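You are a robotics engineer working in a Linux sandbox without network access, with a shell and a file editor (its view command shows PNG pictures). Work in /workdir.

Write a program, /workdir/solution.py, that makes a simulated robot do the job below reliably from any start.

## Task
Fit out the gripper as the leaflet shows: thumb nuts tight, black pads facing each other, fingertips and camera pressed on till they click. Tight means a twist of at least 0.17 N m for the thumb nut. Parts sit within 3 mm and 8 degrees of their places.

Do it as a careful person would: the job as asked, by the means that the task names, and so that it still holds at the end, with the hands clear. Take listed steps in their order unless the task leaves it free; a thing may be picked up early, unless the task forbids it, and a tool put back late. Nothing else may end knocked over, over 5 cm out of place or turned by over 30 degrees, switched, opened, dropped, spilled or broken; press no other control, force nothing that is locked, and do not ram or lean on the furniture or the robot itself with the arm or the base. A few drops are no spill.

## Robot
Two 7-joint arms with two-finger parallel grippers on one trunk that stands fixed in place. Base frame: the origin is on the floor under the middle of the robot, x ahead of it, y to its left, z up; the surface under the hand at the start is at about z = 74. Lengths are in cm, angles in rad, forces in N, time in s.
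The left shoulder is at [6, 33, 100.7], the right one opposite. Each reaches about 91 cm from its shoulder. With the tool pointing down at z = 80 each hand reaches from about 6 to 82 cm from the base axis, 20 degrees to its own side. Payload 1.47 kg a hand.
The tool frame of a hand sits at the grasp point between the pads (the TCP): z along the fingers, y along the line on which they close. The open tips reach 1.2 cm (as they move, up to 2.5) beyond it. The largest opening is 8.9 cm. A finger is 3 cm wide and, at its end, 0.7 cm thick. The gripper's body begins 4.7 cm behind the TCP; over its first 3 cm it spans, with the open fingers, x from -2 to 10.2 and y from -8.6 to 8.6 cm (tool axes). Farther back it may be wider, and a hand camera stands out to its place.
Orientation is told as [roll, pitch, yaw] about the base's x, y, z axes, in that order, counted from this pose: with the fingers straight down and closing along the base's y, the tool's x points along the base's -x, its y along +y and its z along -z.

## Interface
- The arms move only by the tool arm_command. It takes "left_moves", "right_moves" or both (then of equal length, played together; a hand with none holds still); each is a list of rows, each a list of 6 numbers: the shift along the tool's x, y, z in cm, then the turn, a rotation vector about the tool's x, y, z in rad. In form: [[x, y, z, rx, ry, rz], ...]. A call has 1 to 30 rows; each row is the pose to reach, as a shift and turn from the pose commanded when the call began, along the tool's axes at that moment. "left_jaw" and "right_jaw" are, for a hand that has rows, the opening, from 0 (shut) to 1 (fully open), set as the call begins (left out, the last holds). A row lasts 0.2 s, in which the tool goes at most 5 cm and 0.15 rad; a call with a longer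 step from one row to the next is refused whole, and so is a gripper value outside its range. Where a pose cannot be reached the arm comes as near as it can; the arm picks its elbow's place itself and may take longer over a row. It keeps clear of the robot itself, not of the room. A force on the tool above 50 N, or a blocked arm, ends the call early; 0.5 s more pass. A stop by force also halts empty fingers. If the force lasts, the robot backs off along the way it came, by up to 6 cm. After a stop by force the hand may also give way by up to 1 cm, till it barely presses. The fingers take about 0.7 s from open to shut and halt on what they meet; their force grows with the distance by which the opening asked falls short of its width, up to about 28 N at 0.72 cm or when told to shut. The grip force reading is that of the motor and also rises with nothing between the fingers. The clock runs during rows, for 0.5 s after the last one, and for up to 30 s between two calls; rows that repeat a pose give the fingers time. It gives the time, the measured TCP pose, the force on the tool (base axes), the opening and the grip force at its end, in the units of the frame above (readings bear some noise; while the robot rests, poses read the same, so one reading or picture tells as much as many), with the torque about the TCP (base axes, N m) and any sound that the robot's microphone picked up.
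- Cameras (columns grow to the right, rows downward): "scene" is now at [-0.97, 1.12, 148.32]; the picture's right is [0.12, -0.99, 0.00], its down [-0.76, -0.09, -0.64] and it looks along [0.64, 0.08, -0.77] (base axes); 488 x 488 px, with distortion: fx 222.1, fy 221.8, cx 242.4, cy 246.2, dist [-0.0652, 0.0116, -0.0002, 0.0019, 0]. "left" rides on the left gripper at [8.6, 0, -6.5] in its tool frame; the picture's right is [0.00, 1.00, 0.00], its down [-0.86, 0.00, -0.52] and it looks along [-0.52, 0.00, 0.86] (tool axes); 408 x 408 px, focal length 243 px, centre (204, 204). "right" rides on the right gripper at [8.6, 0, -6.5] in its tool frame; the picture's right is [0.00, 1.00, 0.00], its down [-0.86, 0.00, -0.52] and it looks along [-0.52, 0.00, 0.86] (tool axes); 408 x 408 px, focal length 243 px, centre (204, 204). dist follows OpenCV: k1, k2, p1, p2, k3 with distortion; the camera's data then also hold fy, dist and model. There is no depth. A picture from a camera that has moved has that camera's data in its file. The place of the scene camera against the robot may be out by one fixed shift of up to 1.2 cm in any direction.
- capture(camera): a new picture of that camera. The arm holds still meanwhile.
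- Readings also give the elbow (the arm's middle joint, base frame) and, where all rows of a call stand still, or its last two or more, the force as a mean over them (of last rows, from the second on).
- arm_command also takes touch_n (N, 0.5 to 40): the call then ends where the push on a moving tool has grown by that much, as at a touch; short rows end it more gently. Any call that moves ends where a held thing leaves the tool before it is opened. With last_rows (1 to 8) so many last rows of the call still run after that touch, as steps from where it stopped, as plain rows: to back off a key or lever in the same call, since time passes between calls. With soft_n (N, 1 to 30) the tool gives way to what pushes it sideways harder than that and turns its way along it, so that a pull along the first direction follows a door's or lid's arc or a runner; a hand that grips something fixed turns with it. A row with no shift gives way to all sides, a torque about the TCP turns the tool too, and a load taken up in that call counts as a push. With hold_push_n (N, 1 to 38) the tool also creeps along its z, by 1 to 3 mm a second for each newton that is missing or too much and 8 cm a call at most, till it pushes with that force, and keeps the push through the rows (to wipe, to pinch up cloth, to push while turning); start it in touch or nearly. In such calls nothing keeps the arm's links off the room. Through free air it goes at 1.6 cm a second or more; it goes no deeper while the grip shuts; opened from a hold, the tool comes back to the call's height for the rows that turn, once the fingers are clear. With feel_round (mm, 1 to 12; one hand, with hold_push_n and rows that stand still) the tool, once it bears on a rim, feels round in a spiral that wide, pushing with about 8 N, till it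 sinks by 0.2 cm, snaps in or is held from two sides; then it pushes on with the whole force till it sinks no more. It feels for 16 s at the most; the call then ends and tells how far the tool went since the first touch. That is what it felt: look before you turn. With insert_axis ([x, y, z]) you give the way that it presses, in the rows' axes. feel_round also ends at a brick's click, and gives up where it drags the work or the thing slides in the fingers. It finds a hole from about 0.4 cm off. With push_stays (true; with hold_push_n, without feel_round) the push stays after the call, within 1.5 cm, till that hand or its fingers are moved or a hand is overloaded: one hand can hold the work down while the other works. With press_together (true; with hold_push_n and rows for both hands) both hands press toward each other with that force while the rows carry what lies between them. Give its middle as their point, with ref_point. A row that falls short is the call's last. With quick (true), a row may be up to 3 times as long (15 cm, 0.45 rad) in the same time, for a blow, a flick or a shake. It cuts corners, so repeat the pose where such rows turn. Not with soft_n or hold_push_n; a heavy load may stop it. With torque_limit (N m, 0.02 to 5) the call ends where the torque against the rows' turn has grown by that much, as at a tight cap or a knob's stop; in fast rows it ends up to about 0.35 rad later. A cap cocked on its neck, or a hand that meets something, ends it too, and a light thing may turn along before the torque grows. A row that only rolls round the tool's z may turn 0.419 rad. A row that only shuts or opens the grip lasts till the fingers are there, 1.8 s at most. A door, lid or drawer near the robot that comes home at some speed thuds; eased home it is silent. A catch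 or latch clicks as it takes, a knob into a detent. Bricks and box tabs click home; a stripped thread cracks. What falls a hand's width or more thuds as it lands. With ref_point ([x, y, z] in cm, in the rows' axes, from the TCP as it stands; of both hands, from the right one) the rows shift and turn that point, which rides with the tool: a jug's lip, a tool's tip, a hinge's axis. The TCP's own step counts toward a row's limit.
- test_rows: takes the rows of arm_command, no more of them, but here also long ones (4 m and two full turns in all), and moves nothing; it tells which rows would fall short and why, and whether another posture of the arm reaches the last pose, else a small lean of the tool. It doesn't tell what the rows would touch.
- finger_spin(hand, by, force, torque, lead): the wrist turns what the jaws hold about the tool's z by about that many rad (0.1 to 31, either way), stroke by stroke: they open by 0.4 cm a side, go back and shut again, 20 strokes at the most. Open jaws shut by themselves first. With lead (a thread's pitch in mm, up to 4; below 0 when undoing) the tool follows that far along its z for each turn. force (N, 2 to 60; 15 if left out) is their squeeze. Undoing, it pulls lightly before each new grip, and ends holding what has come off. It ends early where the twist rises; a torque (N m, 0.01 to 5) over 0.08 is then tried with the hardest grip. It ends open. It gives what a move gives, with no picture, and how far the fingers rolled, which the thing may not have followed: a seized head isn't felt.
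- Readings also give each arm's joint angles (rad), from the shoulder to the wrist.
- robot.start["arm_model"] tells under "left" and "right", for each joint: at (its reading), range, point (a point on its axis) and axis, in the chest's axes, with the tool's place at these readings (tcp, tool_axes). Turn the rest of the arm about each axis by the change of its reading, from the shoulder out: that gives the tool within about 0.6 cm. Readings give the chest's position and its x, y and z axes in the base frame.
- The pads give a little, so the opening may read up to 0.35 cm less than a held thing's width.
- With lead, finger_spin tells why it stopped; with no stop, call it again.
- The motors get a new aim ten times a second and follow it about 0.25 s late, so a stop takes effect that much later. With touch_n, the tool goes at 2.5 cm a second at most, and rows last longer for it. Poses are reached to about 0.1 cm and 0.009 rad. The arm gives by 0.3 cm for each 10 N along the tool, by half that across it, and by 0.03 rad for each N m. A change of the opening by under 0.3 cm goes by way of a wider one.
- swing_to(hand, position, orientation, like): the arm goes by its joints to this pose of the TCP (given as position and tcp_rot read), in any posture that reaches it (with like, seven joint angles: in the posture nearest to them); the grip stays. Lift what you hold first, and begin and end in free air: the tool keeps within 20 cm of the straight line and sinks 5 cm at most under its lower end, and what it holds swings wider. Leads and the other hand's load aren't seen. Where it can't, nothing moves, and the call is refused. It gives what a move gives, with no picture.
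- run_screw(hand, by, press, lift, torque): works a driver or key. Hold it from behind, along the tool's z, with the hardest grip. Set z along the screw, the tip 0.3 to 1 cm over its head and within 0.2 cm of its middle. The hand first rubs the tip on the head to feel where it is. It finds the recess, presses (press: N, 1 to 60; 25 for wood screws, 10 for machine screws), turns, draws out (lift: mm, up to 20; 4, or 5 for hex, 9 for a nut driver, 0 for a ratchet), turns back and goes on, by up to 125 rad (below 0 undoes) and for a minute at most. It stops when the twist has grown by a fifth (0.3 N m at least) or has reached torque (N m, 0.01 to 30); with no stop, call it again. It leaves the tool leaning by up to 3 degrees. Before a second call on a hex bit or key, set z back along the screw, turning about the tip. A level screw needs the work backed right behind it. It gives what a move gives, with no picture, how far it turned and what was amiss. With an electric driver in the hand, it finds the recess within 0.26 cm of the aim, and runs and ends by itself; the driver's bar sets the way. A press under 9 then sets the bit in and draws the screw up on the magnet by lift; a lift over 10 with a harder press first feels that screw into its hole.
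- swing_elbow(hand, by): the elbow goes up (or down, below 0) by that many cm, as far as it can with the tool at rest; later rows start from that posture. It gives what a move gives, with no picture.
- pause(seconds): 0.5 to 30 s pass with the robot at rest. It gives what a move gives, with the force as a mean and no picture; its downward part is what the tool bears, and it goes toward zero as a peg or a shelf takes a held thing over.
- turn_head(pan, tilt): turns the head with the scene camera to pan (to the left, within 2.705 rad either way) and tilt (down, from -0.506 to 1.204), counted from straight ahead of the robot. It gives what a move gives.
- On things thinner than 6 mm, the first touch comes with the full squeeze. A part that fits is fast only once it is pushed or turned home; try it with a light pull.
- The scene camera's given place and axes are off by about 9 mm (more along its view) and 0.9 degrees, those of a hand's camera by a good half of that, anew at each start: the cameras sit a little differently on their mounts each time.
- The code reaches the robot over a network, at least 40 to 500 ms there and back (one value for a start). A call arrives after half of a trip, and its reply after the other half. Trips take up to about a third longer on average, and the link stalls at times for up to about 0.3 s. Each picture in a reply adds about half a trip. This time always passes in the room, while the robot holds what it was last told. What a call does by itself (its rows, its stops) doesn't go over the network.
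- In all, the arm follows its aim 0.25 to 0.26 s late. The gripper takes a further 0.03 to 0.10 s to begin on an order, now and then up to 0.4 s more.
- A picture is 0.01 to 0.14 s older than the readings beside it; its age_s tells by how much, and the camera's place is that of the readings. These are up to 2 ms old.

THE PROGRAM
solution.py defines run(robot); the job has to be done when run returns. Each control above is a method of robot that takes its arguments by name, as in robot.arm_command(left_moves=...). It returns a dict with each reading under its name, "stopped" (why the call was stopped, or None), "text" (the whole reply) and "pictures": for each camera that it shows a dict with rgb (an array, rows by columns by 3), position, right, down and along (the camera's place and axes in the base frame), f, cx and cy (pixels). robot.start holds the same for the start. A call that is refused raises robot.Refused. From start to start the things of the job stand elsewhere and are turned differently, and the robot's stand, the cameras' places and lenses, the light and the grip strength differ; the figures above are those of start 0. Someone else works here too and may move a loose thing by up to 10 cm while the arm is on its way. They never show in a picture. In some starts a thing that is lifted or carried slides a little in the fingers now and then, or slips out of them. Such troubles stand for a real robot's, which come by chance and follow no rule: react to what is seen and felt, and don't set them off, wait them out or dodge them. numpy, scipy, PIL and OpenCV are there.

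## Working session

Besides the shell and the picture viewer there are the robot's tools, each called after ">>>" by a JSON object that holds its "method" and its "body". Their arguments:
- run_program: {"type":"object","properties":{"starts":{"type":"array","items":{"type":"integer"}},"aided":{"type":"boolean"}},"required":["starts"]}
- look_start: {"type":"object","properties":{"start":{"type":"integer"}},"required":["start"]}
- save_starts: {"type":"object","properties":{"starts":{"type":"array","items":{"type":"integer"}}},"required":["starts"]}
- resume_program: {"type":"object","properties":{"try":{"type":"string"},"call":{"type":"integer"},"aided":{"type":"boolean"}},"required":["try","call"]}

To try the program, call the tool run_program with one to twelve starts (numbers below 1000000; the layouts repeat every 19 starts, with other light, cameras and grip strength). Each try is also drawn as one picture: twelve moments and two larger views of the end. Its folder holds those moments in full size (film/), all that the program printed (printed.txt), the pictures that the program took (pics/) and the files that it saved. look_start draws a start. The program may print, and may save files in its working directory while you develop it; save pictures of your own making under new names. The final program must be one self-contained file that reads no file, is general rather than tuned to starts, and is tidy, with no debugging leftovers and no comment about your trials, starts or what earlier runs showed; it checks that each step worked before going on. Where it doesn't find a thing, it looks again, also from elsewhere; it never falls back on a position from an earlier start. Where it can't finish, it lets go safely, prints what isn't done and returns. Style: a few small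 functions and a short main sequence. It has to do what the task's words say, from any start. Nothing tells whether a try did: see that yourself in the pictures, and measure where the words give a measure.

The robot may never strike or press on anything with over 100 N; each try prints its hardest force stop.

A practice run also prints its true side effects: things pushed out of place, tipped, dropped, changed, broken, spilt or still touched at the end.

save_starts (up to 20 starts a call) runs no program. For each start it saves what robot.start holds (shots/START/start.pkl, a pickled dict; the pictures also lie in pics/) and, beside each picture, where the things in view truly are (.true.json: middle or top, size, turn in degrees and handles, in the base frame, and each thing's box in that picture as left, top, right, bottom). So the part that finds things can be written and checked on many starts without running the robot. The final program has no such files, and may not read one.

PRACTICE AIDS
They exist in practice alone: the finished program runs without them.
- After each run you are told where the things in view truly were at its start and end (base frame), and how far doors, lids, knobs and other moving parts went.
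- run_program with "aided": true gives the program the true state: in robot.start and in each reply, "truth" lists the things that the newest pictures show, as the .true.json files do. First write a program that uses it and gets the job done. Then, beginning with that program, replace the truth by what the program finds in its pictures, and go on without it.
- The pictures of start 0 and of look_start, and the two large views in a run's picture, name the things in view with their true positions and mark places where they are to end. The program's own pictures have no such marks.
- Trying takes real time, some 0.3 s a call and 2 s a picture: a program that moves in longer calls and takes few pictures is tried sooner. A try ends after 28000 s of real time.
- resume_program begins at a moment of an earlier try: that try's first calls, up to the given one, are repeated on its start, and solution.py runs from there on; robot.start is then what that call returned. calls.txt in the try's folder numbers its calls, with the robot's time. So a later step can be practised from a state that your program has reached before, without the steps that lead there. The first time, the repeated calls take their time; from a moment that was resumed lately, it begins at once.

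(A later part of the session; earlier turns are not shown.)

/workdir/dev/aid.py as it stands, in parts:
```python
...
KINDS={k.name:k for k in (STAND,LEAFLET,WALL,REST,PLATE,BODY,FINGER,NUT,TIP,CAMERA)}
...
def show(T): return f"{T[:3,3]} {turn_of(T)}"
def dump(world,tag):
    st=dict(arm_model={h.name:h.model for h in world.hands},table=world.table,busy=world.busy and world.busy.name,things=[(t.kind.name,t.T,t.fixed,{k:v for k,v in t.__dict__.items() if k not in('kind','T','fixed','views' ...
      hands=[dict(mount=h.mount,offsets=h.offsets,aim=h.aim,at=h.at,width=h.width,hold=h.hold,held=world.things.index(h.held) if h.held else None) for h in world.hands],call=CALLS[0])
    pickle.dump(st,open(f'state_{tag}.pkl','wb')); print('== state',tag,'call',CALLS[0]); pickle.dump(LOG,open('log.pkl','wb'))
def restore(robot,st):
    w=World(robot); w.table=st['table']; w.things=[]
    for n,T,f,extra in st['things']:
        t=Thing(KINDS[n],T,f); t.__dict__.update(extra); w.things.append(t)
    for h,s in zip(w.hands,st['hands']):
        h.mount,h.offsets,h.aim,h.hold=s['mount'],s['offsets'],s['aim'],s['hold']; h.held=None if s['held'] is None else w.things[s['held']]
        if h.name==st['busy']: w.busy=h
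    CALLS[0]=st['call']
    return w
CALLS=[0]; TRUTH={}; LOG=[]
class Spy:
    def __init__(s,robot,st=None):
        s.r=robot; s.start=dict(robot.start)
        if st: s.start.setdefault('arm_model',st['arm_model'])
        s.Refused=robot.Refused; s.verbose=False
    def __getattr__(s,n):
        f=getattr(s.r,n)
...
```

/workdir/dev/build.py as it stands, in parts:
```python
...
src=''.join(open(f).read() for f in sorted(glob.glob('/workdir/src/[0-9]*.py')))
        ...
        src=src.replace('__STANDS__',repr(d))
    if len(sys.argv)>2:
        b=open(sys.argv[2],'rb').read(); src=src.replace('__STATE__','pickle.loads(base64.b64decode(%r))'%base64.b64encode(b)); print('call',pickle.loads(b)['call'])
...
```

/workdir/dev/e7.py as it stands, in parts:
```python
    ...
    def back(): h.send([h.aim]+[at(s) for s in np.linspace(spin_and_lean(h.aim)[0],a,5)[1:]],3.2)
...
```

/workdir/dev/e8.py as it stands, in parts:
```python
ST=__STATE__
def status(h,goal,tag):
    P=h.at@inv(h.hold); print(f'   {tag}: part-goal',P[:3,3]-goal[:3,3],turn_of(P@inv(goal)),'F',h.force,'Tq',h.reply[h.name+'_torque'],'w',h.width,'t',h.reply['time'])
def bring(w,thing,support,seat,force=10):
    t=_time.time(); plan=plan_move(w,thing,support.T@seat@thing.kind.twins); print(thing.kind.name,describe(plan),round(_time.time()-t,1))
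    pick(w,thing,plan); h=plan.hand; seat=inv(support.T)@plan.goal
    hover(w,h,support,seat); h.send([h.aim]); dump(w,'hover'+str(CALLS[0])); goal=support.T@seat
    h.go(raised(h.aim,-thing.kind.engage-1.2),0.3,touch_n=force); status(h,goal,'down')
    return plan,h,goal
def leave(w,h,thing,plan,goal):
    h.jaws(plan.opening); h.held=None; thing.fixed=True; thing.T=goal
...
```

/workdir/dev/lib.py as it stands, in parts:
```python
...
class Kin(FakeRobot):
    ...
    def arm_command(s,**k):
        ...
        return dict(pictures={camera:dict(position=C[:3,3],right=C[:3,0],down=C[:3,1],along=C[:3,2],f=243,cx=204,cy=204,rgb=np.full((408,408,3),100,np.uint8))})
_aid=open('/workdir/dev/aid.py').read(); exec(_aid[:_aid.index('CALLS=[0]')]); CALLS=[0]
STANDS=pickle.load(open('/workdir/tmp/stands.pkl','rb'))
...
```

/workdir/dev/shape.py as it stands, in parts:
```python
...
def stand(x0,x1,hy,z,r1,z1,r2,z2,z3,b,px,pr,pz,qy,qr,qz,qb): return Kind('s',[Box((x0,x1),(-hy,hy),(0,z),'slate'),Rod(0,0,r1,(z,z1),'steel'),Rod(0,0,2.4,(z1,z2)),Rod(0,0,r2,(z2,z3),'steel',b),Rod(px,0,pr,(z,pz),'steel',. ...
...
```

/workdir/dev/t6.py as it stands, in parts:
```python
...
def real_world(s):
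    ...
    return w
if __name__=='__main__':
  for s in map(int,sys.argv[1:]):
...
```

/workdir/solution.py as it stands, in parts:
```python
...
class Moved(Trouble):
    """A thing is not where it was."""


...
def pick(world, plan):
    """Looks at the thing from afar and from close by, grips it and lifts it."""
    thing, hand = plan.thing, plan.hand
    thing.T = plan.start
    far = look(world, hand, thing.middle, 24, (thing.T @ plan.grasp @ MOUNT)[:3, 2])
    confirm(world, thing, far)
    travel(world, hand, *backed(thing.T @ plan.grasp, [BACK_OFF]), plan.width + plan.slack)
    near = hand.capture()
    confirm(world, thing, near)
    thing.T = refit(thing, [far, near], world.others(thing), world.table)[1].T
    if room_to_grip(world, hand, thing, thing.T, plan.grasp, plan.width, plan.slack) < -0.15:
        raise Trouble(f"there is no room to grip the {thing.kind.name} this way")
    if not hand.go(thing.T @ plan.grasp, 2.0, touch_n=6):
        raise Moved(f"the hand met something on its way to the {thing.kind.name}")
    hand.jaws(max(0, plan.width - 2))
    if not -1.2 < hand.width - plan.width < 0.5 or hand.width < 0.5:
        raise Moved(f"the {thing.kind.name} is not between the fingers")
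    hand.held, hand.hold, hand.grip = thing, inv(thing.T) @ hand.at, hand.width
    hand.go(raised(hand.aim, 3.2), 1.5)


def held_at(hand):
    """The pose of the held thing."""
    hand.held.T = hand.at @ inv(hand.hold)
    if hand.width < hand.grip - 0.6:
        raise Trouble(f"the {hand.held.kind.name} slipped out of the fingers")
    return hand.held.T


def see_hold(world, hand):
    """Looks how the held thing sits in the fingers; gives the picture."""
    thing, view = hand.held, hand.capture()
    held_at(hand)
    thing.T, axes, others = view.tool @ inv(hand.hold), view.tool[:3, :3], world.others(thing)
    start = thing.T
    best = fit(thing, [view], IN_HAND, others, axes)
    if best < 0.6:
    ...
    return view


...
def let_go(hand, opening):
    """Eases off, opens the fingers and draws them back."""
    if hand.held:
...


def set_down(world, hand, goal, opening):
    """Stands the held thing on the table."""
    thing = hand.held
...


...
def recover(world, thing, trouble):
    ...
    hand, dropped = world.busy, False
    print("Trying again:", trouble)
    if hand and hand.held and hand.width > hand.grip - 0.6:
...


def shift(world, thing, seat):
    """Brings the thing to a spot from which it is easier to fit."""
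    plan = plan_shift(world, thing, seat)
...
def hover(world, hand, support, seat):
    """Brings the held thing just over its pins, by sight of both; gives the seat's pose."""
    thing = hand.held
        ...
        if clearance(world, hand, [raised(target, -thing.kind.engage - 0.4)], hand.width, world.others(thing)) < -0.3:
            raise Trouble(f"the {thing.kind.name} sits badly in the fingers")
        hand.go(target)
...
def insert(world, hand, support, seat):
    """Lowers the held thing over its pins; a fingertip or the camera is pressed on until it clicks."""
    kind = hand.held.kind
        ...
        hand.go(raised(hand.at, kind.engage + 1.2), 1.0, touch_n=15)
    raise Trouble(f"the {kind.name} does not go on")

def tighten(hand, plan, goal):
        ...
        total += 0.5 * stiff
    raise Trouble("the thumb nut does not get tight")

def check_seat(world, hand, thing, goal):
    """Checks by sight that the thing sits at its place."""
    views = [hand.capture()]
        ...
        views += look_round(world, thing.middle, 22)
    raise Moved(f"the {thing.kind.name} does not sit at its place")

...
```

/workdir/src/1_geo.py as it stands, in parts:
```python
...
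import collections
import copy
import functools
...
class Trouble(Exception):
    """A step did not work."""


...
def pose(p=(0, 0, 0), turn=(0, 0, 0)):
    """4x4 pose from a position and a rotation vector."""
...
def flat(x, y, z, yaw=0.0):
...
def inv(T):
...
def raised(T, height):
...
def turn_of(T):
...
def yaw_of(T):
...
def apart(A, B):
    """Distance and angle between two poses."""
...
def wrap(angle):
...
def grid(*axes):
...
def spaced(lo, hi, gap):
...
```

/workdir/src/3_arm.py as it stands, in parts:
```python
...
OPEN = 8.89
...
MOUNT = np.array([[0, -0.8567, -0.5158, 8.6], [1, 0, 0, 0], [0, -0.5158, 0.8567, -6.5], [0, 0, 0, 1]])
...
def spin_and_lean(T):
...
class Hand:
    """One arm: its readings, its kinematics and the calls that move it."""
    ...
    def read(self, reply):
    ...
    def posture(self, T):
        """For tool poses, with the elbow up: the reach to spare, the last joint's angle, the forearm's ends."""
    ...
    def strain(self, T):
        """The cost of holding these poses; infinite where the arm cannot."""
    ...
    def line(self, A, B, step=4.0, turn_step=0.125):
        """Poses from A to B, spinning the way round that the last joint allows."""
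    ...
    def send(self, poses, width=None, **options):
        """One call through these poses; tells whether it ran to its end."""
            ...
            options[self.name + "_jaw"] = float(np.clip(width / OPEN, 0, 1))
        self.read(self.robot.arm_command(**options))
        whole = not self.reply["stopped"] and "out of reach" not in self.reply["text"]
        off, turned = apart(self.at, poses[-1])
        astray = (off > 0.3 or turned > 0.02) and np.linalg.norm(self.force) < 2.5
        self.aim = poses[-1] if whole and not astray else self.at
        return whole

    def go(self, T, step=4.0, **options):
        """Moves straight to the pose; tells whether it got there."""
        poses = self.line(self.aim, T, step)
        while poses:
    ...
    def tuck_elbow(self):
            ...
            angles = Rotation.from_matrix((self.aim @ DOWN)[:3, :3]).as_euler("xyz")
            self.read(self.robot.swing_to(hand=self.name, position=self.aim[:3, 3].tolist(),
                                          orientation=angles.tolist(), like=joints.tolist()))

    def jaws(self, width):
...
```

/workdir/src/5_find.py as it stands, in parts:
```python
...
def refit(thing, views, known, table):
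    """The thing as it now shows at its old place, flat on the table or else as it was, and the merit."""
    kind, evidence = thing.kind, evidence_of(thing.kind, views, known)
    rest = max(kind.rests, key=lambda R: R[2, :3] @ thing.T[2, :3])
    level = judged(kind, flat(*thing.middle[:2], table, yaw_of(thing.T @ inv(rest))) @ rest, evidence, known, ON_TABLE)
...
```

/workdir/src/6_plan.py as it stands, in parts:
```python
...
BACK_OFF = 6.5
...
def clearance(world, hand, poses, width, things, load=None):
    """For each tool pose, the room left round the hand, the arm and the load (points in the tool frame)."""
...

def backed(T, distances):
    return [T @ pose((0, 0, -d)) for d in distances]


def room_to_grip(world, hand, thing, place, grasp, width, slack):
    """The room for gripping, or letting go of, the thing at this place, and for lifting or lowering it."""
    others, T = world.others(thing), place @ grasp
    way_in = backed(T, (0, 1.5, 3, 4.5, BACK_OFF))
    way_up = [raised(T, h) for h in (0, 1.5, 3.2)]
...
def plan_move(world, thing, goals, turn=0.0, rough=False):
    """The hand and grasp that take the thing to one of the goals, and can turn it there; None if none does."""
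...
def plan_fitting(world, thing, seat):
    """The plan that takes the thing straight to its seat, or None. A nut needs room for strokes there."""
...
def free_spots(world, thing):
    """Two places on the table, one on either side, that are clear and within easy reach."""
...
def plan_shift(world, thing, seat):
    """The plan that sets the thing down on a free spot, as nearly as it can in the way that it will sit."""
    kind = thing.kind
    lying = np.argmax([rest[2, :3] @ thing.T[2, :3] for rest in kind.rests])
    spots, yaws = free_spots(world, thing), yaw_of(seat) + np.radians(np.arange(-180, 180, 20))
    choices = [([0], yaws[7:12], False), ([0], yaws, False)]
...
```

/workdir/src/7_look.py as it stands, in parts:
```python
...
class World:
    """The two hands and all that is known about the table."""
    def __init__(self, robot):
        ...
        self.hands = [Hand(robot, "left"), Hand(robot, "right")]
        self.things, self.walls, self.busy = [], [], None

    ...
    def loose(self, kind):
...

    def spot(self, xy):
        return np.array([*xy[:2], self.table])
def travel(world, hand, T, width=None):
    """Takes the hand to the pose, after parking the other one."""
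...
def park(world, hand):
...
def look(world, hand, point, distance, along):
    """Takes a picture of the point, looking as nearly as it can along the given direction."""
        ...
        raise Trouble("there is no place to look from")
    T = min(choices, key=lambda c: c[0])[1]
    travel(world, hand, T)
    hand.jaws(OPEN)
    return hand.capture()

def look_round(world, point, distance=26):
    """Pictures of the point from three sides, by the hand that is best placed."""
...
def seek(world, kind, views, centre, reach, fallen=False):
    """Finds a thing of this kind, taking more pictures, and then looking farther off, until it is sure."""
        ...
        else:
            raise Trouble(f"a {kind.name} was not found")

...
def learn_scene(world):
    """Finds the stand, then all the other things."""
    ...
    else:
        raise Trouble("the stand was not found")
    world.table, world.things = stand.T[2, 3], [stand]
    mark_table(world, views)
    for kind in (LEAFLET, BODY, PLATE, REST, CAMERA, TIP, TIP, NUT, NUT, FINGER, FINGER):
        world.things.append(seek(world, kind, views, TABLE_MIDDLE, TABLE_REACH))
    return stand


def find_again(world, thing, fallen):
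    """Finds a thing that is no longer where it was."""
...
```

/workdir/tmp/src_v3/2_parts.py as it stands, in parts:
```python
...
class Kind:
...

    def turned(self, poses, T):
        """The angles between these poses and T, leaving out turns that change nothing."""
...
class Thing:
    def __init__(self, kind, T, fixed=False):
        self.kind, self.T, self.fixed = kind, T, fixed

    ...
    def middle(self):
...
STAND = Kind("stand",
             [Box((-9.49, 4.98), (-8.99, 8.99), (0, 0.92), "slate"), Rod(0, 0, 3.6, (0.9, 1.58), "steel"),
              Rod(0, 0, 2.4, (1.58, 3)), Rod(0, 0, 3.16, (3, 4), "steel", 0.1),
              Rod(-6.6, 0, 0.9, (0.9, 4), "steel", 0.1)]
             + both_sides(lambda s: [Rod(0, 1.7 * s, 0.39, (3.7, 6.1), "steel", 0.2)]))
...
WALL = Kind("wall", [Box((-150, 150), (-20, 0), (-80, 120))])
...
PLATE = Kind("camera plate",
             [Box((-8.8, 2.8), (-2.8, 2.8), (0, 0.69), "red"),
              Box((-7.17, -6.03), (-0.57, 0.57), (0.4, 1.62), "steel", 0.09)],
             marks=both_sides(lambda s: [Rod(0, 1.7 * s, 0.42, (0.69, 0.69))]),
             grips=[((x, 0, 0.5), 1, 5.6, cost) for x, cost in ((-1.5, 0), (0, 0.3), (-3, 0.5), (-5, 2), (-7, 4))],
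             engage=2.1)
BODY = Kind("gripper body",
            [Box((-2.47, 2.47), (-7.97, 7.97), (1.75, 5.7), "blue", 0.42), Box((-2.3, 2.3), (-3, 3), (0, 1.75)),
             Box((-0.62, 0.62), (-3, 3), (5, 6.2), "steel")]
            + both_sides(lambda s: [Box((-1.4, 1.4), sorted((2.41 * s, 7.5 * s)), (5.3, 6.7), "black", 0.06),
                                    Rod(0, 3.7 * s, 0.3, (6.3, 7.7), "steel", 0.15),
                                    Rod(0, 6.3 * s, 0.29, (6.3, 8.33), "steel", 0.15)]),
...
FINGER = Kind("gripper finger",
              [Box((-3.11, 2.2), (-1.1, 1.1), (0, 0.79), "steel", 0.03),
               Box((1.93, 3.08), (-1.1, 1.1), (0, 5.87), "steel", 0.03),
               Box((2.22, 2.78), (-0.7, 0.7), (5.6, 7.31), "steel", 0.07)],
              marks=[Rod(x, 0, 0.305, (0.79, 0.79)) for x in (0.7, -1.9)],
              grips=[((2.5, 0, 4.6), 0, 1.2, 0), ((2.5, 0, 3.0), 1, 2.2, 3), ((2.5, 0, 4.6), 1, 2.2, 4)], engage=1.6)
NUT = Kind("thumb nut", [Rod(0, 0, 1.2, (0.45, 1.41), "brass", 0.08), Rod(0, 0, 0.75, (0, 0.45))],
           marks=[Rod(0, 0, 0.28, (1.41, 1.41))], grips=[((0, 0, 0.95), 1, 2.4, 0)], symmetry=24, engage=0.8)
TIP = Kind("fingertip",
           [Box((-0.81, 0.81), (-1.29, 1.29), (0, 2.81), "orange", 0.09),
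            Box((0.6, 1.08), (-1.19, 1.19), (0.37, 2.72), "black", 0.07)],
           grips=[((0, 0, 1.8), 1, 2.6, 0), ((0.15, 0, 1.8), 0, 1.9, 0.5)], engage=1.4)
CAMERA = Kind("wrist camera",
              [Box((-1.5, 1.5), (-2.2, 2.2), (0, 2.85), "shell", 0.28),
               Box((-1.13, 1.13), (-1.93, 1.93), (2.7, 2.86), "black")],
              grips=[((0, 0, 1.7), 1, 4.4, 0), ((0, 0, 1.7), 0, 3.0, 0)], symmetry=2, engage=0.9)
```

```bash
cd /workdir; python3 - <<'E'
p='src/3_arm.py'; s=open(p).read()
s=s.replace('''    def go(self, T, step=4.0, **options):
        """Moves straight to the pose; tells whether it got there."""
''','''    def slide(self, T, step=2.0, **options):
        """A short straight move; tells whether it got there."""
        return self.send(self.line(self.aim, T, step)[:30], **options)

    def go(self, T, step, **options):
        """A long straight move that keeps the elbow in its place; tells whether it got there."""
''')
s=s.replace('''        self.read(self.robot.arm_command(**options))
''','''        try:
            self.read(self.robot.arm_command(**options))
        except self.robot.Refused as refusal:
            raise Trouble(f"a move was refused ({refusal})") from refusal
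''')
s=s.replace('''            self.read(self.robot.swing_to(hand=self.name, position=self.aim[:3, 3].tolist(),
                                          orientation=angles.tolist(), like=joints.tolist()))
''','''            with contextlib.suppress(self.robot.Refused):
                self.read(self.robot.swing_to(hand=self.name, position=self.aim[:3, 3].tolist(),
                                              orientation=angles.tolist(), like=joints.tolist()))
''')
open(p,'w').write(s)
p='src/1_geo.py'; s=open(p).read()
s=s.replace("import copy","import contextlib\nimport copy")
s=s.replace('''    """A step did not work."""
''','''    """A step did not work, and may be tried again."""


class Stuck(Exception):
    """The job cannot be finished."""
''')
open(p,'w').write(s)
p='src/7_look.py'; s=open(p).read()
s=s.replace("self.things, self.walls, self.busy = [], [], None","self.things, self.lost, self.fitted, self.walls, self.busy = [], [], [], [], None")
s=s.replace('''    def spot(self, xy):''','''    def lose(self, thing, how):
        """Notes that the thing has to be found again; gives the trouble to raise."""
        self.things, self.lost = self.others(thing), self.lost + [thing]
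        return Trouble(f"the {thing.kind.name} {how}")

    def spot(self, xy):''')
s=s.replace('''    T = min(choices, key=lambda c: c[0])[1]
    travel(world, hand, T)
    hand.jaws(OPEN)
''','''    travel(world, hand, min(choices, key=lambda c: c[0])[1])
    if hand.width < OPEN - 0.5:
        hand.jaws(OPEN)
''')
s=s.replace('raise Trouble(f"a {kind.name} was not found")','raise Stuck(f"a {kind.name} was not found")').replace('raise Trouble("the stand was not found")','raise Stuck("the stand was not found")')
s=s.replace('''    world.table, world.things = stand.T[2, 3], [stand]
''','''    world.table, world.things, world.fitted = stand.T[2, 3], [stand], [stand]
''').replace('''TABLE_REACH))
    return stand
''','''TABLE_REACH))
''')
s=s[:s.index("def find_again")]+'''def find_lost(world):
    """Finds the things that are no longer where they were."""
    while world.lost:
        thing = world.lost[0]
        views = look_round(world, world.spot(thing.middle), 32)
        thing.T = seek(world, thing.kind, views, thing.middle, 16, fallen=True).T
        world.things.append(world.lost.pop(0))


'''
open(p,'w').write(s)
E
cat > src/8_job.py <<'E'
# ---------------------------------------------------------------- handling a part

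ON_PINS = (0.1, 0.1, 0.02, 0.002, 0.002, 0.03)
IN_HAND = (0.08, 0.05, 0.08, 0.01, 0.03, 0.01)
SLID = (0.3, 0.05, 0.3, 0.02, 0.12, 0.02)
SEATED = (0.2, 0.2, 0.3, 0.03, 0.03, 0.05)


def confirm(world, thing, views):
    """Checks in these pictures that the thing is still at its place; gives its pose as they show it."""
    merit, seen = refit(thing, views, world.others(thing), world.table)
    if merit < 0.75:
        raise world.lose(thing, "is not where it was")
    return seen.T


def pick(world, plan):
    """Looks at the thing from afar and from close by, grips it and lifts it."""
    thing, hand = plan.thing, plan.hand
    thing.T = plan.start
    far = look(world, hand, thing.middle, 24, (thing.T @ plan.grasp @ MOUNT)[:3, 2])
    confirm(world, thing, [far])
    travel(world, hand, backed(thing.T @ plan.grasp, BACK_OFF), plan.width + plan.slack)
    near = hand.capture()
    confirm(world, thing, [near])
    thing.T = confirm(world, thing, [far, near])
    if room_to_grip(world, hand, thing, thing.T, plan.grasp, plan.width, plan.slack) < -0.15:
        raise Trouble(f"there is no room to grip the {thing.kind.name} this way")
    hand.slide(backed(thing.T @ plan.grasp, BACK_OFF - 1.5))
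    if hand.slide(thing.T @ plan.grasp, touch_n=6):
        hand.jaws(max(0, plan.width - 2))
    if not max(0.5, plan.width - 1.2) < hand.width < plan.width + 0.4:
        let_go(hand, plan.width + plan.slack)
        raise world.lose(thing, "did not come between the fingers")
    hand.held, hand.hold, hand.grip = thing, inv(thing.T) @ hand.at, hand.width
    hand.slide(raised(hand.aim, 3.2), 1.5)


def held_at(world, hand):
    """The pose of the held thing, after checking that the fingers still hold it."""
    thing = hand.held
    thing.T = hand.at @ inv(hand.hold)
    if hand.width < hand.grip - 0.6:
        hand.held = None
        raise world.lose(thing, "slipped out of the fingers")
    return thing.T


def see_hold(world, hand):
    """Looks how the held thing sits in the fingers; gives the picture."""
    thing, view = hand.held, hand.capture()
    held_at(world, hand)
    start, axes, others = view.tool @ inv(hand.hold), view.tool[:3, :3], world.others(thing)
    thing.T = start
    best = fit(thing, [view], IN_HAND, others, axes)
    if best < 0.6:
        for x, z, angle in grid((-0.5, 0, 0.5), (-0.4, 0.2, 0.8), (-0.2, 0, 0.2)):
            trial = Thing(thing.kind, view.tool @ pose((x, 0, z), (0, angle, 0)) @ inv(view.tool) @ start)
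            share = fit(trial, [view], SLID, others, axes, (7, 4, 2.5, 1.5, 1.5)) - 0.08
            if share > best:
                best, thing.T = share, trial.T
    hand.hold = inv(thing.T) @ view.tool
    return view


def let_go(hand, opening):
    """Eases off, opens the fingers and draws them back."""
    hand.send([hand.at])
    hand.jaws(opening)
    hand.held = None
    hand.slide(backed(hand.aim, BACK_OFF), touch_n=12)


def set_down(world, hand, goal, opening):
    """Stands the held thing on the table."""
    thing = hand.held
    travel(world, hand, raised(goal, 3) @ hand.hold)
    see_hold(world, hand)
    hand.slide(raised(goal, 2) @ hand.hold)
    hand.slide(raised(hand.aim, -3.2), 0.4, touch_n=3)
    held_at(world, hand)
    let_go(hand, opening)
    thing.T = confirm(world, thing, [hand.capture()])


def put_aside(world, hand):
    """Sets the held thing down on a free spot; if it is stuck where it is, lets go of it there."""
    thing = hand.held
    rest = thing.kind.rests[thing.kind.face_down(held_at(world, hand))]
    if not hand.slide(raised(hand.aim, 1.5), 0.5, touch_n=12) and hand.force[2] < -6:
        let_go(hand, hand.grip + 0.9)
        raise world.lose(thing, "is stuck")
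    goals = [flat(*p, world.table, yaw) @ rest for p in free_spots(world, thing) for yaw in spaced(0, 6, 0.3)]
    set_down(world, hand, min(goals, key=lambda T: hand.strain(T @ hand.hold)), hand.grip + 1.8)


def shift(world, thing, seat):
    """Brings the thing to a spot from which it is easier to fit."""
    plan = plan_shift(world, thing, seat)
    if not plan:
        raise world.lose(thing, "cannot be gripped where it seems to lie")
    pick(world, plan)
    set_down(world, plan.hand, plan.goal, plan.width + plan.slack)


def persist(world, step, *arguments):
    """Repeats a step until it says that it is done; after a mishap it first empties the hand and looks again."""
    for _ in range(12):
        try:
            if world.busy and world.busy.held:
                put_aside(world, world.busy)
            find_lost(world)
            if step(world, *arguments):
                return
        except Trouble as trouble:
            print("Trying again:", trouble)
    raise Stuck("a step failed too often")


# ---------------------------------------------------------------- fitting the parts

# The leaflet's steps: the part, the step whose part it sits on (0 is the stand) and its seat on that part.
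STEPS = ([(PLATE, 0, flat(0, 0, 4)), (BODY, 0, flat(0, 0, 4.7))]
         + [(FINGER, 2, flat(0, 4.4 * s, 6.7, -s * np.pi / 2)) for s in (1, -1)]
         + [(NUT, 2, flat(0, 6.3 * s, 7.5)) for s in (1, -1)]
         + [(TIP, finger, flat(2.5, 0, 5.9)) for finger in (3, 4)] + [(CAMERA, 1, flat(-6.6, 0, 0.7))])


def hover(world, hand, support, seat):
    """Brings the held thing just over its pins, by sight of both; gives the seat's pose."""
    thing = hand.held
    travel(world, hand, raised(support.T @ seat, thing.kind.engage + 1.2) @ hand.hold)
    for k in range(4):
        view = see_hold(world, hand)
        if support.kind is not STAND:
            fit(support, [view], ON_PINS, world.things, reaches=(3, 2, 1.5))
        above = raised(support.T @ seat, thing.kind.engage + 0.4)
        if clearance(world, hand, [support.T @ seat @ hand.hold], hand.width, world.others(thing)) < -0.3:
            raise Trouble(f"the {thing.kind.name} sits badly in the fingers")
        off, turned = apart(above, thing.T)
        hand.slide(above @ inv(thing.T) @ hand.aim)
        if k and off < 0.15 and turned < 0.03:
            break
    return support.T @ seat


def insert(world, hand, support, seat):
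    """Lowers the held thing over its pins; a fingertip or the camera is pressed on until it clicks."""
    kind = hand.held.kind
    force, gap = {NUT: (4, 0.78), TIP: (18, 0.35), CAMERA: (18, 0.35)}.get(kind, (10, 0.3))
    for attempt in range(3):
        goal = hover(world, hand, support, seat)
        hand.slide(raised(hand.aim, -kind.engage - 1 - 0.12 * force), 0.4, touch_n=force)
        clicked = bool(hand.reply.get("heard"))
        if attempt and held_at(world, hand)[2, 3] - goal[2, 3] > gap:
            hand.send([hand.aim] * 2, hold_push_n=force, feel_round=3, insert_axis=(-hand.aim[2, :3]).tolist())
            clicked |= bool(hand.reply.get("heard"))
        if held_at(world, hand)[2, 3] - goal[2, 3] < gap and (clicked or kind not in (TIP, CAMERA)):
            return goal
        hand.slide(raised(hand.at, kind.engage + 1.2), 1.0, touch_n=15)
    raise Trouble(f"the {kind.name} does not go on")


def tighten(hand, plan, goal):
    """Runs the nut down its stud, stroke by stroke, and tightens it; tells whether it got tight."""

    def turned():
        return wrap(-yaw_of(inv(goal) @ hand.aim @ inv(hand.hold)))

    def arc(end, step, height=0.1):
        angles = np.linspace(turned(), end, int(abs(end - turned()) / step) + 2)[1:]
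        return [goal @ flat(0, 0, height, -angle) @ hand.hold for angle in angles]

    def stroke(limit, step):
        hand.send([hand.aim] + arc(0, 0.13), plan.width + 0.8)
        hand.send([hand.aim] * 2, 0)
        return not hand.send(arc(plan.turn, step), torque_limit=limit)

    hand.send(arc(plan.turn, 0.13, (inv(goal) @ hand.held.T)[2, 3] - 0.1), torque_limit=0.2)
    total = turned()
    while total < 60:
        stiff = stroke(0.2, 0.13)
        total += max(turned(), 0.5)
        if stiff and total > 20:
            stroke(0.3, 0.06)
            if any(stroke(limit, 0.06) and turned() < 0.6 for limit in (0.3, 0.25, 0.21)):
                return True
    return False


def check_seat(world, hand, thing, goal):
    """Checks by sight that the thing sits at its place."""
    views = [hand.capture()]
    for _ in range(2):
        trials = [Thing(thing.kind, raised(goal, height)) for height in (0, 0.4, 0.8, 1.3)]
        shares = [fit(trial, views, SEATED, world.others(thing)) for trial in trials]
        off, turned = apart(trials[np.argmax(shares)].T, goal)
        if max(shares) > 0.45 and off < 0.25 and turned < 0.12:
            thing.T, thing.fixed = goal, True
            return
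        views += look_round(world, thing.middle, 22)
    raise world.lose(thing, "does not sit at its place")


def fit_part(world, kind, support, seat):
    """Fetches a part of this kind and fits it; gives False if it only brought the part to a better spot."""
    plans = [(plan_fitting(world, thing, support.T @ seat), thing) for thing in world.loose(kind)]
    plan, thing = min(plans, key=lambda p: cost_of(p[0]))
    if not plan or plan.cost > max(12, cost_of(plan_shift(world, thing, support.T @ seat)) + 4) and not thing.shifted:
        shift(world, thing, support.T @ seat)
        thing.shifted = True
        return False
    pick(world, plan)
    goal = insert(world, plan.hand, support, inv(support.T) @ plan.goal)
    tight = kind is not NUT or tighten(plan.hand, plan, goal)
    let_go(plan.hand, plan.width + plan.slack)
    if not tight:
        raise world.lose(thing, "does not get tight")
    check_seat(world, plan.hand, thing, goal)
    world.fitted.append(thing)
    return True


def clear_the_way(world):
    """Brings forward a part that the growing gripper would shut in; gives True if there is none."""
    future, seats = copy.copy(world), [world.fitted[0].T]
    for kind, support, seat in STEPS:
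        seats.append(seats[support] @ seat)
        later, thing = min(((cost_of(plan_shift(future, t, seats[-1])), t) for t in future.loose(kind)),
                           key=lambda c: c[0])
        if later > 9 and not thing.shifted and cost_of(plan_shift(world, thing, seats[-1])) < later - 4:
            shift(world, thing, seats[-1])
            thing.shifted = True
            return False
        future.things = future.others(thing) + [Thing(kind, seats[-1], fixed=True)]
    return True


def finish(world):
    """Sets down whatever the hand still holds and takes the hand away."""
    hand = world.busy
    with contextlib.suppress(Trouble):
        if hand and hand.held:
            put_aside(world, hand)
    with contextlib.suppress(Trouble):
        if hand:
            park(world, hand)


def run(robot):
    world = World(robot)
    try:
        learn_scene(world)
        persist(world, clear_the_way)
        for kind, support, seat in STEPS:
            persist(world, fit_part, kind, world.fitted[support], seat)
    except (Trouble, Stuck) as trouble:
        left = STEPS[max(len(world.fitted) - 1, 0):]
        print(f"Stopped: {trouble}. Not fitted:", ", ".join(kind.name for kind, _, _ in left))
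    finish(world)
E
python3 - <<'E'
p='/workdir/src/6_plan.py'; s=open(p).read()
s=s.replace('''def backed(T, distances):
    return [T @ pose((0, 0, -d)) for d in distances]
''','''def backed(T, distance):
    return T @ pose((0, 0, -distance))


def cost_of(plan):
    return plan.cost if plan else np.inf
''').replace("way_in = backed(T, (0, 1.5, 3, 4.5, BACK_OFF))","way_in = [backed(T, d) for d in (0, 1.5, 3, 4.5, BACK_OFF)]")
s=s.replace('''    kind = thing.kind
    lying = np.argmax([rest[2, :3] @ thing.T[2, :3] for rest in kind.rests])
''','''    kind, lying = thing.kind, thing.kind.face_down(thing.T)
''')
open(p,'w').write(s)
p='/workdir/src/5_find.py'; s=open(p).read()
s=s.replace("rest = max(kind.rests, key=lambda R: R[2, :3] @ thing.T[2, :3])","rest = kind.rests[kind.face_down(thing.T)]")
open(p,'w').write(s)
p='/workdir/src/2_parts.py'; s=open(p).read()
s=s.replace('''    def turned(self, poses, T):''','''    def face_down(self, T):
        """Which of its rests the thing is nearest to in this pose."""
        return int(np.argmax([rest[2, :3] @ T[2, :3] for rest in self.rests]))

    def turned(self, poses, T):''')
s=s.replace("self.kind, self.T, self.fixed = kind, T, fixed","self.kind, self.T, self.fixed, self.shifted = kind, T, fixed, False")
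open(p,'w').write(s)
E
python3 - <<'E'
s=open('/workdir/dev/aid.py').read()
a=s.index("def dump"); b=s.index("CALLS=[0]")
s=s[:a]+'''def dump(world,tag):
    allt=world.things+world.lost
    st=dict(arm_model={h.name:h.model for h in world.hands},table=world.table,outline=world.outline,walls=[t.T for t in world.walls],fitted=[allt.index(t) for t in world.fitted],nlost=len(world.lost),busy=world.busy and world.busy.name,things=[(t.kind.name,t.T,t.fixed,{k:v for k,v in t.__dict__.items() if k not in('kind','T','fixed','views')}) for t in allt],
      hands=[dict(mount=h.mount,offsets=h.offsets,aim=h.aim,at=h.at,width=h.width,hold=h.hold,grip=h.grip,tint=h.table_tint,joints=h.joints,held=allt.index(h.held) if h.held else None) for h in world.hands],call=CALLS[0])
    pickle.dump(st,open(f'state_{tag}.pkl','wb'))
def restore(robot,st):
    w=World(robot); w.table=st['table']; w.things=[]
    for n,T,f,extra in st['things']:
        t=Thing(KINDS[n],T,f); t.__dict__.update(extra); w.things.append(t)
    for h,s in zip(w.hands,st['hands']):
        h.mount,h.offsets,h.aim,h.hold=s['mount'],s['offsets'],s['aim'],s['hold']; h.held=None if s['held'] is None else w.things[s['held']]
        h.grip,h.table_tint=s.get('grip'),s.get('tint')
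        if h.name==st['busy']: w.busy=h
        if isinstance(robot,globals().get('Kin',())): robot.T[h.name]=h.at=h.aim; h.width=s['width']; h.roll=h.posture(h.aim)[1]
    if 'walls' in st:
        w.outline=st['outline']; w.walls=[Thing(WALL,T) for T in st['walls']]; w.fitted=[w.things[i] for i in st['fitted']]
        n=len(w.things)-st['nlost']; w.things,w.lost=w.things[:n],w.things[n:]
    CALLS[0]=st['call']
    return w
'''+s[b:]
a=s.index("CALLS=[0]; TRUTH")
s=s[:a]+'''CALLS=[0]; LOG=[]; NOW=[0]; _log=open('log.txt','w'); _print=print
def log(*a): _print(f'{CALLS[0]:4d} {NOW[0]:4.0f}',*a,file=_log,flush=True)
def print(*a): log('PRINT',*a); _print(f'[{CALLS[0]}]',*a)
class Spy:
    def __init__(s,robot,st=None):
        s.r=robot; s.start=dict(robot.start)
        if st: s.start.setdefault('arm_model',st['arm_model'])
        s.Refused=robot.Refused
    def __getattr__(s,n):
        f=getattr(s.r,n)
        def g(**k):
            try: r=f(**k)
            except s.Refused as e: log('REFUSED',n,e); raise
            CALLS[0]+=1; NOW[0]=r.get('time',NOW[0])
            LOG.append((n,k,{a:b for a,b in r.items() if a not in('pictures',)}))
            extra=[l for l in r['text'].split('\\n') if not l.startswith(('time','left_','right_','chest','head pan','taken','truth','left joints','right joints')) and l.strip()]
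            txt=' | '.join(extra).replace("the commanded pose now lies on the row's line, as far along as the tool got",'').replace('the force on the tool changed by as much as was asked','touch').replace('the commanded pose is now the measured one','').replace('stopped in ','')
            h='left' if 'left_moves' in k else 'right'
            if r['stopped'] or extra: log(f'   {n[:6]}:',txt[:260] or r['stopped'],'F',r.get(h+'_force'),'Tz',r.get(h+'_torque',[0]*3)[2],'w',r.get(h+'_gripper_width'))
            return r
        return g
_capture=Hand.capture
VIEWLOG=[]
def capture(self):
    v=_capture(self); v.call=CALLS[0]; v.width=self.width; v.index=len(VIEWLOG)
    VIEWLOG.append(dict(call=v.call,hand=self.name,width=self.width,at=self.at,aim=self.aim,given=v.given,f=v.f,centre=v.centre,rgb=cv2.imencode('.png',(v.rgb[...,::-1]*255).round().astype(np.uint8))[1] if KEEP[0] else None))
    return v
Hand.capture=capture; KEEP=[False]
def describe(p): return f"cost {p.cost:.1f} {p.hand.name} w{p.width:.1f}+{p.slack} turn {p.turn} from {p.thing.middle.round(1)} G{p.grasp[:3,3].round(1)} pick {np.degrees(spin_and_lean(p.start@p.grasp)[0]):.0f}/{np.degrees(np.linalg.norm(spin_and_lean(p.start@p.grasp)[1])):.0f} place {np.degrees(spin_and_lean(p.goal@p.grasp)[0]):.0f}/{np.degrees(np.linalg.norm(spin_and_lean(p.goal@p.grasp)[1])):.0f}" if p else 'NO PLAN'
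FITS=[]; SHARES=[]
def after(name,f):
    old=globals()[name]
    def g(*a,**k):
        T0=[x.T for x in a if isinstance(x,Thing)]; SHARES.clear() if name in('see_hold','check_seat') else 0
        H0=a[1].hold if name=='see_hold' else None
        r=old(*a,**k); f(r,H0 if name=='see_hold' else T0,*a,**k); return r
    globals()[name]=g
def before(name,f):
    old=globals()[name]
    def g(*a,**k): f(*a,**k); return old(*a,**k)
    globals()[name]=g
def delta(A,B): return f"{(B[:3,3]-A[:3,3]).round(2)} {turn_of(B@inv(A)).round(3)}"
def keep(tag,thing,views,others): FITS.append(dict(tag=tag,call=CALLS[0],kind=thing.kind.name,T=thing.T,views=[(getattr(v,'index',-1),v.camera,v.tool) for v in views],others=[(t.kind.name,t.T) for t in others if t is not thing])); return f'#{len(FITS)-1}'
def _fit(r,T0,thing,views,spread,others=(),*a,**k):
    SHARES.append(round(float(r),2))
    if spread is ON_PINS: log('   support',keep('support',thing,views,others),f'q={r:.2f}',delta(T0[0],thing.T))
    if spread is SEATED: log('     seat',keep('seat',thing,views,others),f'q={r:.2f}',show(thing.T))
after('fit',_fit)
after('find',lambda r,T0,kind,views,known,*a,**k: log('  find',kind.name,len(views),f'{r[0]:.2f}',r[1] and (keep('find',r[1],views,known),r[1].middle.round(1),turn_of(r[1].T).round(2))))
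after('refit',lambda r,T0,thing,views,known,*a: log('   refit',keep('refit',r[1],views,known),f'{r[0]:.2f}',delta(T0[0],r[1].T)))
after('calibrate',lambda r,T0,h,st,v: log('  cal',f'{r:.2f}',show(st.T)))
after('see_hold',lambda r,H0,w,h: log('   hold',keep('hold',h.held,[r],w.things),'q',SHARES[0],max(SHARES),'moved',delta(inv(H0),inv(h.hold)),'w',h.width))
after('check_seat',lambda r,T0,w,h,t,goal: log('  seated',show(goal)))
after('insert',lambda r,T0,w,h,*a: log('  inserted',delta(r,h.at@inv(h.hold))))
after('tighten',lambda r,T0,*a: log('  tight',r))
before('pick',lambda w,p: log(' pick',p.thing.kind.name,describe(p)))
before('shift',lambda w,t,s: print('shift',t.kind.name))
before('let_go',lambda h,o: log('  let go F',h.force,'w',h.width))
def save_all():
    pickle.dump(FITS,open('fits.pkl','wb')); pickle.dump(VIEWLOG,open('views.pkl','wb')); pickle.dump(LOG,open('log.pkl','wb'))
def checkpoint(w,*a):
    h=w.busy or w.hands[0]; h.send([h.aim]); dump(w,CALLS[0]); log('== state',len(w.fitted),*[x.name for x in a if isinstance(x,Kind)]); save_all()
for _n in ('fit_part','clear_the_way'): before(_n,checkpoint)
before('find_lost',lambda w: checkpoint(w) if w.lost else 0)
'''
open('/workdir/dev/aid.py','w').write(s)
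open('/workdir/dev/full.py','w').write('''_run=run
def run(robot):
    try: _run(Spy(robot))
    finally: save_all(); log('END')
''')
open('/workdir/dev/res.py','w').write('''ST=__STATE__
def run(robot):
    world=restore(Spy(robot,ST),ST)
    try:
        if len(world.fitted)==1: persist(world,clear_the_way)
        for kind, support, seat in STEPS[len(world.fitted)-1:][:__N__]: persist(world, fit_part, kind, world.fitted[support], seat)
    except (Trouble,Stuck) as t: print('Stopped',t)
    finally: save_all()
    finish(world)
''')
s=open('/workdir/dev/build.py').read()
s=s.replace("    if len(sys.argv)>2:","    src=src.replace('__N__',sys.argv[3] if len(sys.argv)>3 else '9')\n    if len(sys.argv)>2:")
open('/workdir/dev/build.py','w').write(s)
s=open('/workdir/dev/lib.py').read()
s=s.replace("_aid.index('CALLS=[0]')","_aid.index('CALLS=[0]; LOG')")
open('/workdir/dev/lib.py','w').write(s)
E
cat > dev/t12.py <<'E'
# offline: whole job with the kinematic robot and perfect sight
from t6 import *
import builtins
OUT=[]
def confirm(w,t,v): return t.T
def see_hold(w,h): h.held.T=h.at@inv(h.hold)
def fit(*a,**k): return 1
def held_at(w,h): h.held.T=h.at@inv(h.hold); return h.held.T
import lib
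def patch():
    g=vars(lib); g.update(confirm=confirm,see_hold=see_hold,fit=fit,held_at=held_at)
    def insert(w,h,s,seat):
        goal=g['hover'](w,h,s,seat); h.slide(goal@h.hold); held_at(w,h); return goal
    def check_seat(w,h,t,goal): t.T,t.fixed=goal,True
    def set_down(w,h,goal,o):
        travel(w,h,raised(goal,3)@h.hold); h.slide(goal@h.hold); held_at(w,h); let_go(h,o); OUT.append('(shift)')
    _pick=g['pick']
    def pick(w,p):
        OUT.append(f"{p.thing.kind.name.split()[-1][-3:]} {p.hand.name[0]}{p.cost:.0f}({np.degrees(np.linalg.norm(spin_and_lean(p.start@p.grasp)[1])):.0f}/{np.degrees(np.linalg.norm(spin_and_lean(p.goal@p.grasp)[1])):.0f})"+(f"t{p.turn}" if p.turn else '')); W[0]=p.width; _pick(w,p)
    _jaws=Hand.jaws
    Hand.jaws=lambda s,w:_jaws(s,W[0] if w<W[0] else w)
    def find_lost(w):
        if w.lost: raise Stuck('lost')
    g.update(insert=insert,check_seat=check_seat,set_down=set_down,pick=pick,tighten=lambda *a:True,find_lost=find_lost,print=lambda *a:OUT.append(' '.join(map(str,a))))
W=[0]
def world_of(s):
    w=real_world(s); w.walls=[w.things.pop()]; w.fitted=[w.things[0]]; w.outline=np.float32([(30,-55),(110,-55),(110,60),(30,60)])
    park(w,w.hands[0]); park(w,w.hands[1]); return w
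if __name__=='__main__':
  patch()
  for s in map(int,sys.argv[1:]):
    w=world_of(s); OUT.clear(); t0=time.time()
    try:
        persist(w,clear_the_way); OUT.append(f'|{time.time()-t0:.0f}s|')
        for kind,support,seat in STEPS: persist(w,fit_part,kind,w.fitted[support],seat)
        finish(w)
    except Stuck as e: OUT.append('STUCK')
    builtins.print(s,' '.join(OUT)[:420],round(time.time()-t0),flush=True)
E
python3 dev/build.py; cd dev; timeout 500 python3 t12.py 16 14
```

```text
16 |12s| ate l7(0/0) ody l2(0/0) ger r4(10/10) ger r3(10/10) nut l9(20/20)t1.6 nut r7(10/10)t1.6 tip l4(10/10) tip l6(10/10) era l5(10/10) 52
14 tip r9(20/20) (shift) |14s| ate l4(4/10) ody l11(10/10) (shift) ody l4(20/20) ger r7(30/30) ger l6(20/20) nut l1(0/0) (shift) nut l1(0/0) (shift) nut l17(40/40)t1.6 nut r12(40/40)t1.2 tip l4(10/10) tip l11(10/10) era r6(10/10) 55
```

```bash
cd /workdir; python3 dev/build.py full.py; cd dev; cat > t13.py <<'E'
from t12 import *
for s in map(int,sys.argv[1:]):
    w=world_of(s); seats=[w.things[0].T]; w.things=w.things[:2]; print(s,seats[0][:2,3])
    for i,(kind,support,seat) in enumerate(STEPS):
        seats.append(seats[support]@seat)
        if kind is NUT:
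            t=Thing(NUT,flat(48,0,74))
            for turn in (1.6,1.2,.8,.4): print('  ',describe(plan_move(w,t,seats[-1]@NUT.twins,turn)))
        w.things.append(Thing(kind,seats[-1],True))
E
python3 t13.py 14 2 16 4
```

```text
14 [71.808  6.502]
   cost 17.6 left w2.4+0.9 turn 1.6 from [48.   0.  74.7] G[0.9 0.  3.1] pick 90/40 place 180/40
   cost 8.1 left w2.4+1.8 turn 1.2 from [48.   0.  74.7] G[-1.1  0.   3. ] pick 135/10 place 150/10
   cost 5.3 left w2.4+1.8 turn 0.8 from [48.   0.  74.7] G[-1.1  0.   3. ] pick 135/10 place 150/10
   cost 4.6 left w2.4+1.8 turn 0.4 from [48.   0.  74.7] G[-0.4  0.   3.2] pick 135/10 place 135/10
   NO PLAN
   cost 12.0 right w2.4+1.8 turn 1.2 from [48.   0.  74.7] G[-0.9  0.   3.1] pick -90/40 place -90/40
   cost 7.6 right w2.4+1.8 turn 0.8 from [48.   0.  74.7] G[-0.8  0.   3.1] pick -165/20 place -105/20
   cost 6.3 right w2.4+1.8 turn 0.4 from [48.   0.  74.7] G[0.8 0.  3.1] pick -165/20 place -120/20
2 [71.825  6.499]
   cost 17.8 left w2.4+0.9 turn 1.6 from [48.   0.  74.7] G[-0.9  0.   3.1] pick 90/40 place -180/40
   cost 7.9 left w2.4+1.8 turn 1.2 from [48.   0.  74.7] G[-1.1  0.   3. ] pick 135/10 place 150/10
   cost 5.3 left w2.4+1.8 turn 0.8 from [48.   0.  74.7] G[-1.1  0.   3. ] pick 135/10 place 150/10
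   cost 4.6 left w2.4+1.8 turn 0.4 from [48.   0.  74.7] G[-0.4  0.   3.2] pick 135/10 place 135/10
   NO PLAN
   cost 12.3 right w2.4+1.8 turn 1.2 from [48.   0.  74.7] G[-0.9  0.   3.1] pick -90/40 place -90/40
   cost 7.4 right w2.4+1.8 turn 0.8 from [48.   0.  74.7] G[0.8 0.  3.1] pick -165/20 place -105/20
   cost 6.3 right w2.4+1.8 turn 0.4 from [48.   0.  74.7] G[0.8 0.  3.1] pick -165/20 place -120/20
16 [66.804  1.525]
   cost 5.3 left w2.4+0.9 turn 1.6 from [48.   0.  74.7] G[0.7 0.  3.2] pick 135/0 place 150/0
   cost 3.0 left w2.4+1.8 turn 1.2 from [48.   0.  74.7] G[-0.   0.   3.2] pick 135/0 place 135/0
   cost 2.9 left w2.4+1.8 turn 0.8 from [48.   0.  74.7] G[-0.   0.   3.2] pick 135/0 place 135/0
   cost 2.3 left w2.4+1.8 turn 0.4 from [48.   0.  74.7] G[-0.   0.   2.8] pick 135/0 place 120/0
   cost 7.3 right w2.4+1.8 turn 1.6 from [48.   0.  74.7] G[-1.1  0.   3. ] pick -135/10 place -60/10
   cost 3.1 right w2.4+1.8 turn 1.2 from [48.   0.  74.7] G[-0.7  0.   2.8] pick -135/0 place -75/0
   cost 2.6 right w2.4+1.8 turn 0.8 from [48.   0.  74.7] G[-0.   0.   2.8] pick -135/0 place -75/0
   cost 2.4 right w2.4+1.8 turn 0.4 from [48.   0.  74.7] G[-0.   0.   2.8] pick -135/0 place -105/0
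4 [66.823 11.496]
   cost 5.5 left w2.4+1.8 turn 1.6 from [48.   0.  74.7] G[-1.1  0.   3. ] pick 135/10 place 150/10
   cost 4.9 left w2.4+1.8 turn 1.2 from [48.   0.  74.7] G[0.4 0.  3.2] pick 135/10 place -75/10
   cost 2.9 left w2.4+1.8 turn 0.8 from [48.   0.  74.7] G[-0.   0.   3.2] pick 135/0 place 135/0
   cost 2.4 left w2.4+1.8 turn 0.4 from [48.   0.  74.7] G[-0.   0.   2.8] pick 135/0 place 120/0
   cost 3.7 left w2.4+1.8 turn 1.6 from [48.   0.  74.7] G[0.7 0.  2.8] pick 135/0 place 135/0
   cost 3.0 left w2.4+1.8 turn 1.2 from [48.   0.  74.7] G[-0.   0.   3.2] pick 135/0 place 135/0
   cost 2.4 left w2.4+1.8 turn 0.8 from [48.   0.  74.7] G[-0.   0.   2.8] pick 135/0 place 120/0
   cost 2.3 left w2.4+1.8 turn 0.4 from [48.   0.  74.7] G[-0.   0.   2.8] pick 135/0 place 120/0
```

>>> {"method": "run_program", "body": {"starts": [16,3], "aided": true}}

```text
start 16: the program ran to its end; ended at 1221 s after 750 calls; force stops 0; side effects: none; picture: runs/023_start16/film.png
truly, at the start (base frame, cm): camera plate middle [51.1, 20.2, 74.8], turned -178.0 degrees; gripper body middle [68.9, 30.3, 78.1], turned -160.0 degrees; gripper finger middle [71.6, -13.0, 77.6], turned 95.0 degrees; gripper finger middle [57.3, -29.8, 77.6], turned -76.0 degrees; thumb nut middle [56.0, 6.6, 74.7], turned 111.0 degrees; fingertip middle [46.8, -24.1, 75.4], turned 157.0 degrees; thumb nut middle [64.7, -13.5, 74.7], turned -42.0 degrees; fingertip middle [52.9, -7.4, 75.4], turned 24.0 degrees; wrist camera middle [44.7, -12.2, 75.4], turned -38.0 degrees; plate rest middle [58.8, 18.5, 74.7], turned -90.0 degrees
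truly, at the end (base frame, cm): camera plate middle [63.8, 1.5, 78.8], turned -90.0 degrees; gripper body middle [66.8, 1.5, 82.8], turned 89.0 degrees; gripper finger middle [66.9, 6.0, 89.0], turned 88.0 degrees; gripper finger middle [66.7, -2.8, 89.0], turned -93.0 degrees; thumb nut middle [66.9, 7.8, 86.9], turned 74.0 degrees; fingertip middle [66.9, -0.2, 92.6], turned -90.0 degrees; thumb nut middle [66.7, -4.8, 86.9], turned 29.0 degrees; fingertip middle [66.8, 3.3, 92.6], turned 89.0 degrees; wrist camera middle [60.2, 1.5, 80.1], turned 90.0 degrees; plate rest middle [58.8, 18.5, 74.7], turned -90.0 degrees
[190] Trying again: the right hand was stopped on its way
[382] Trying again: the thumb nut did not come between the fingers

start 3: the program ran to its end; ended at 100 s after 73 calls; force stops 0; side effects: none; picture: runs/023_start3/film.png
truly, at the start (base frame, cm): camera plate middle [48.8, 0.0, 74.8], turned 40.0 degrees; gripper body middle [72.2, 28.2, 78.1], turned 46.0 degrees; gripper finger middle [51.4, -28.1, 77.6], turned -34.0 degrees; gripper finger middle [62.9, -21.7, 77.6], turned -169.0 degrees; thumb nut middle [57.7, -7.9, 74.7], turned -8.0 degrees; fingertip middle [64.4, -14.0, 75.4], turned -25.0 degrees; thumb nut middle [78.0, 12.4, 74.7], turned -21.0 degrees; fingertip middle [77.3, 6.5, 75.4], turned 165.0 degrees; wrist camera middle [67.5, -6.0, 75.4], turned 160.0 degrees; plate rest middle [58.8, 23.5, 74.7], turned -90.0 degrees
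truly, at the end (base frame, cm): camera plate middle [48.8, 0.0, 74.8], turned 40.0 degrees; gripper body middle [72.2, 28.2, 78.1], turned 46.0 degrees; gripper finger middle [51.4, -28.1, 77.6], turned -34.0 degrees; gripper finger middle [62.9, -21.7, 77.6], turned -169.0 degrees; thumb nut middle [57.7, -7.9, 74.7], turned -8.0 degrees; fingertip middle [64.4, -14.0, 75.4], turned -25.0 degrees; thumb nut middle [78.0, 12.4, 74.7], turned -21.0 degrees; fingertip middle [77.3, 6.5, 75.4], turned 165.0 degrees; wrist camera middle [67.5, -6.0, 75.4], turned 160.0 degrees; plate rest middle [58.8, 23.5, 74.7], turned -90.0 degrees
[68] Stopped: the right hand was stopped on its way. Not fitted: camera plate, gripper body, gripper finger, gripper finger, thumb nut, thumb nut, fingertip, fingertip, wrist camera
```

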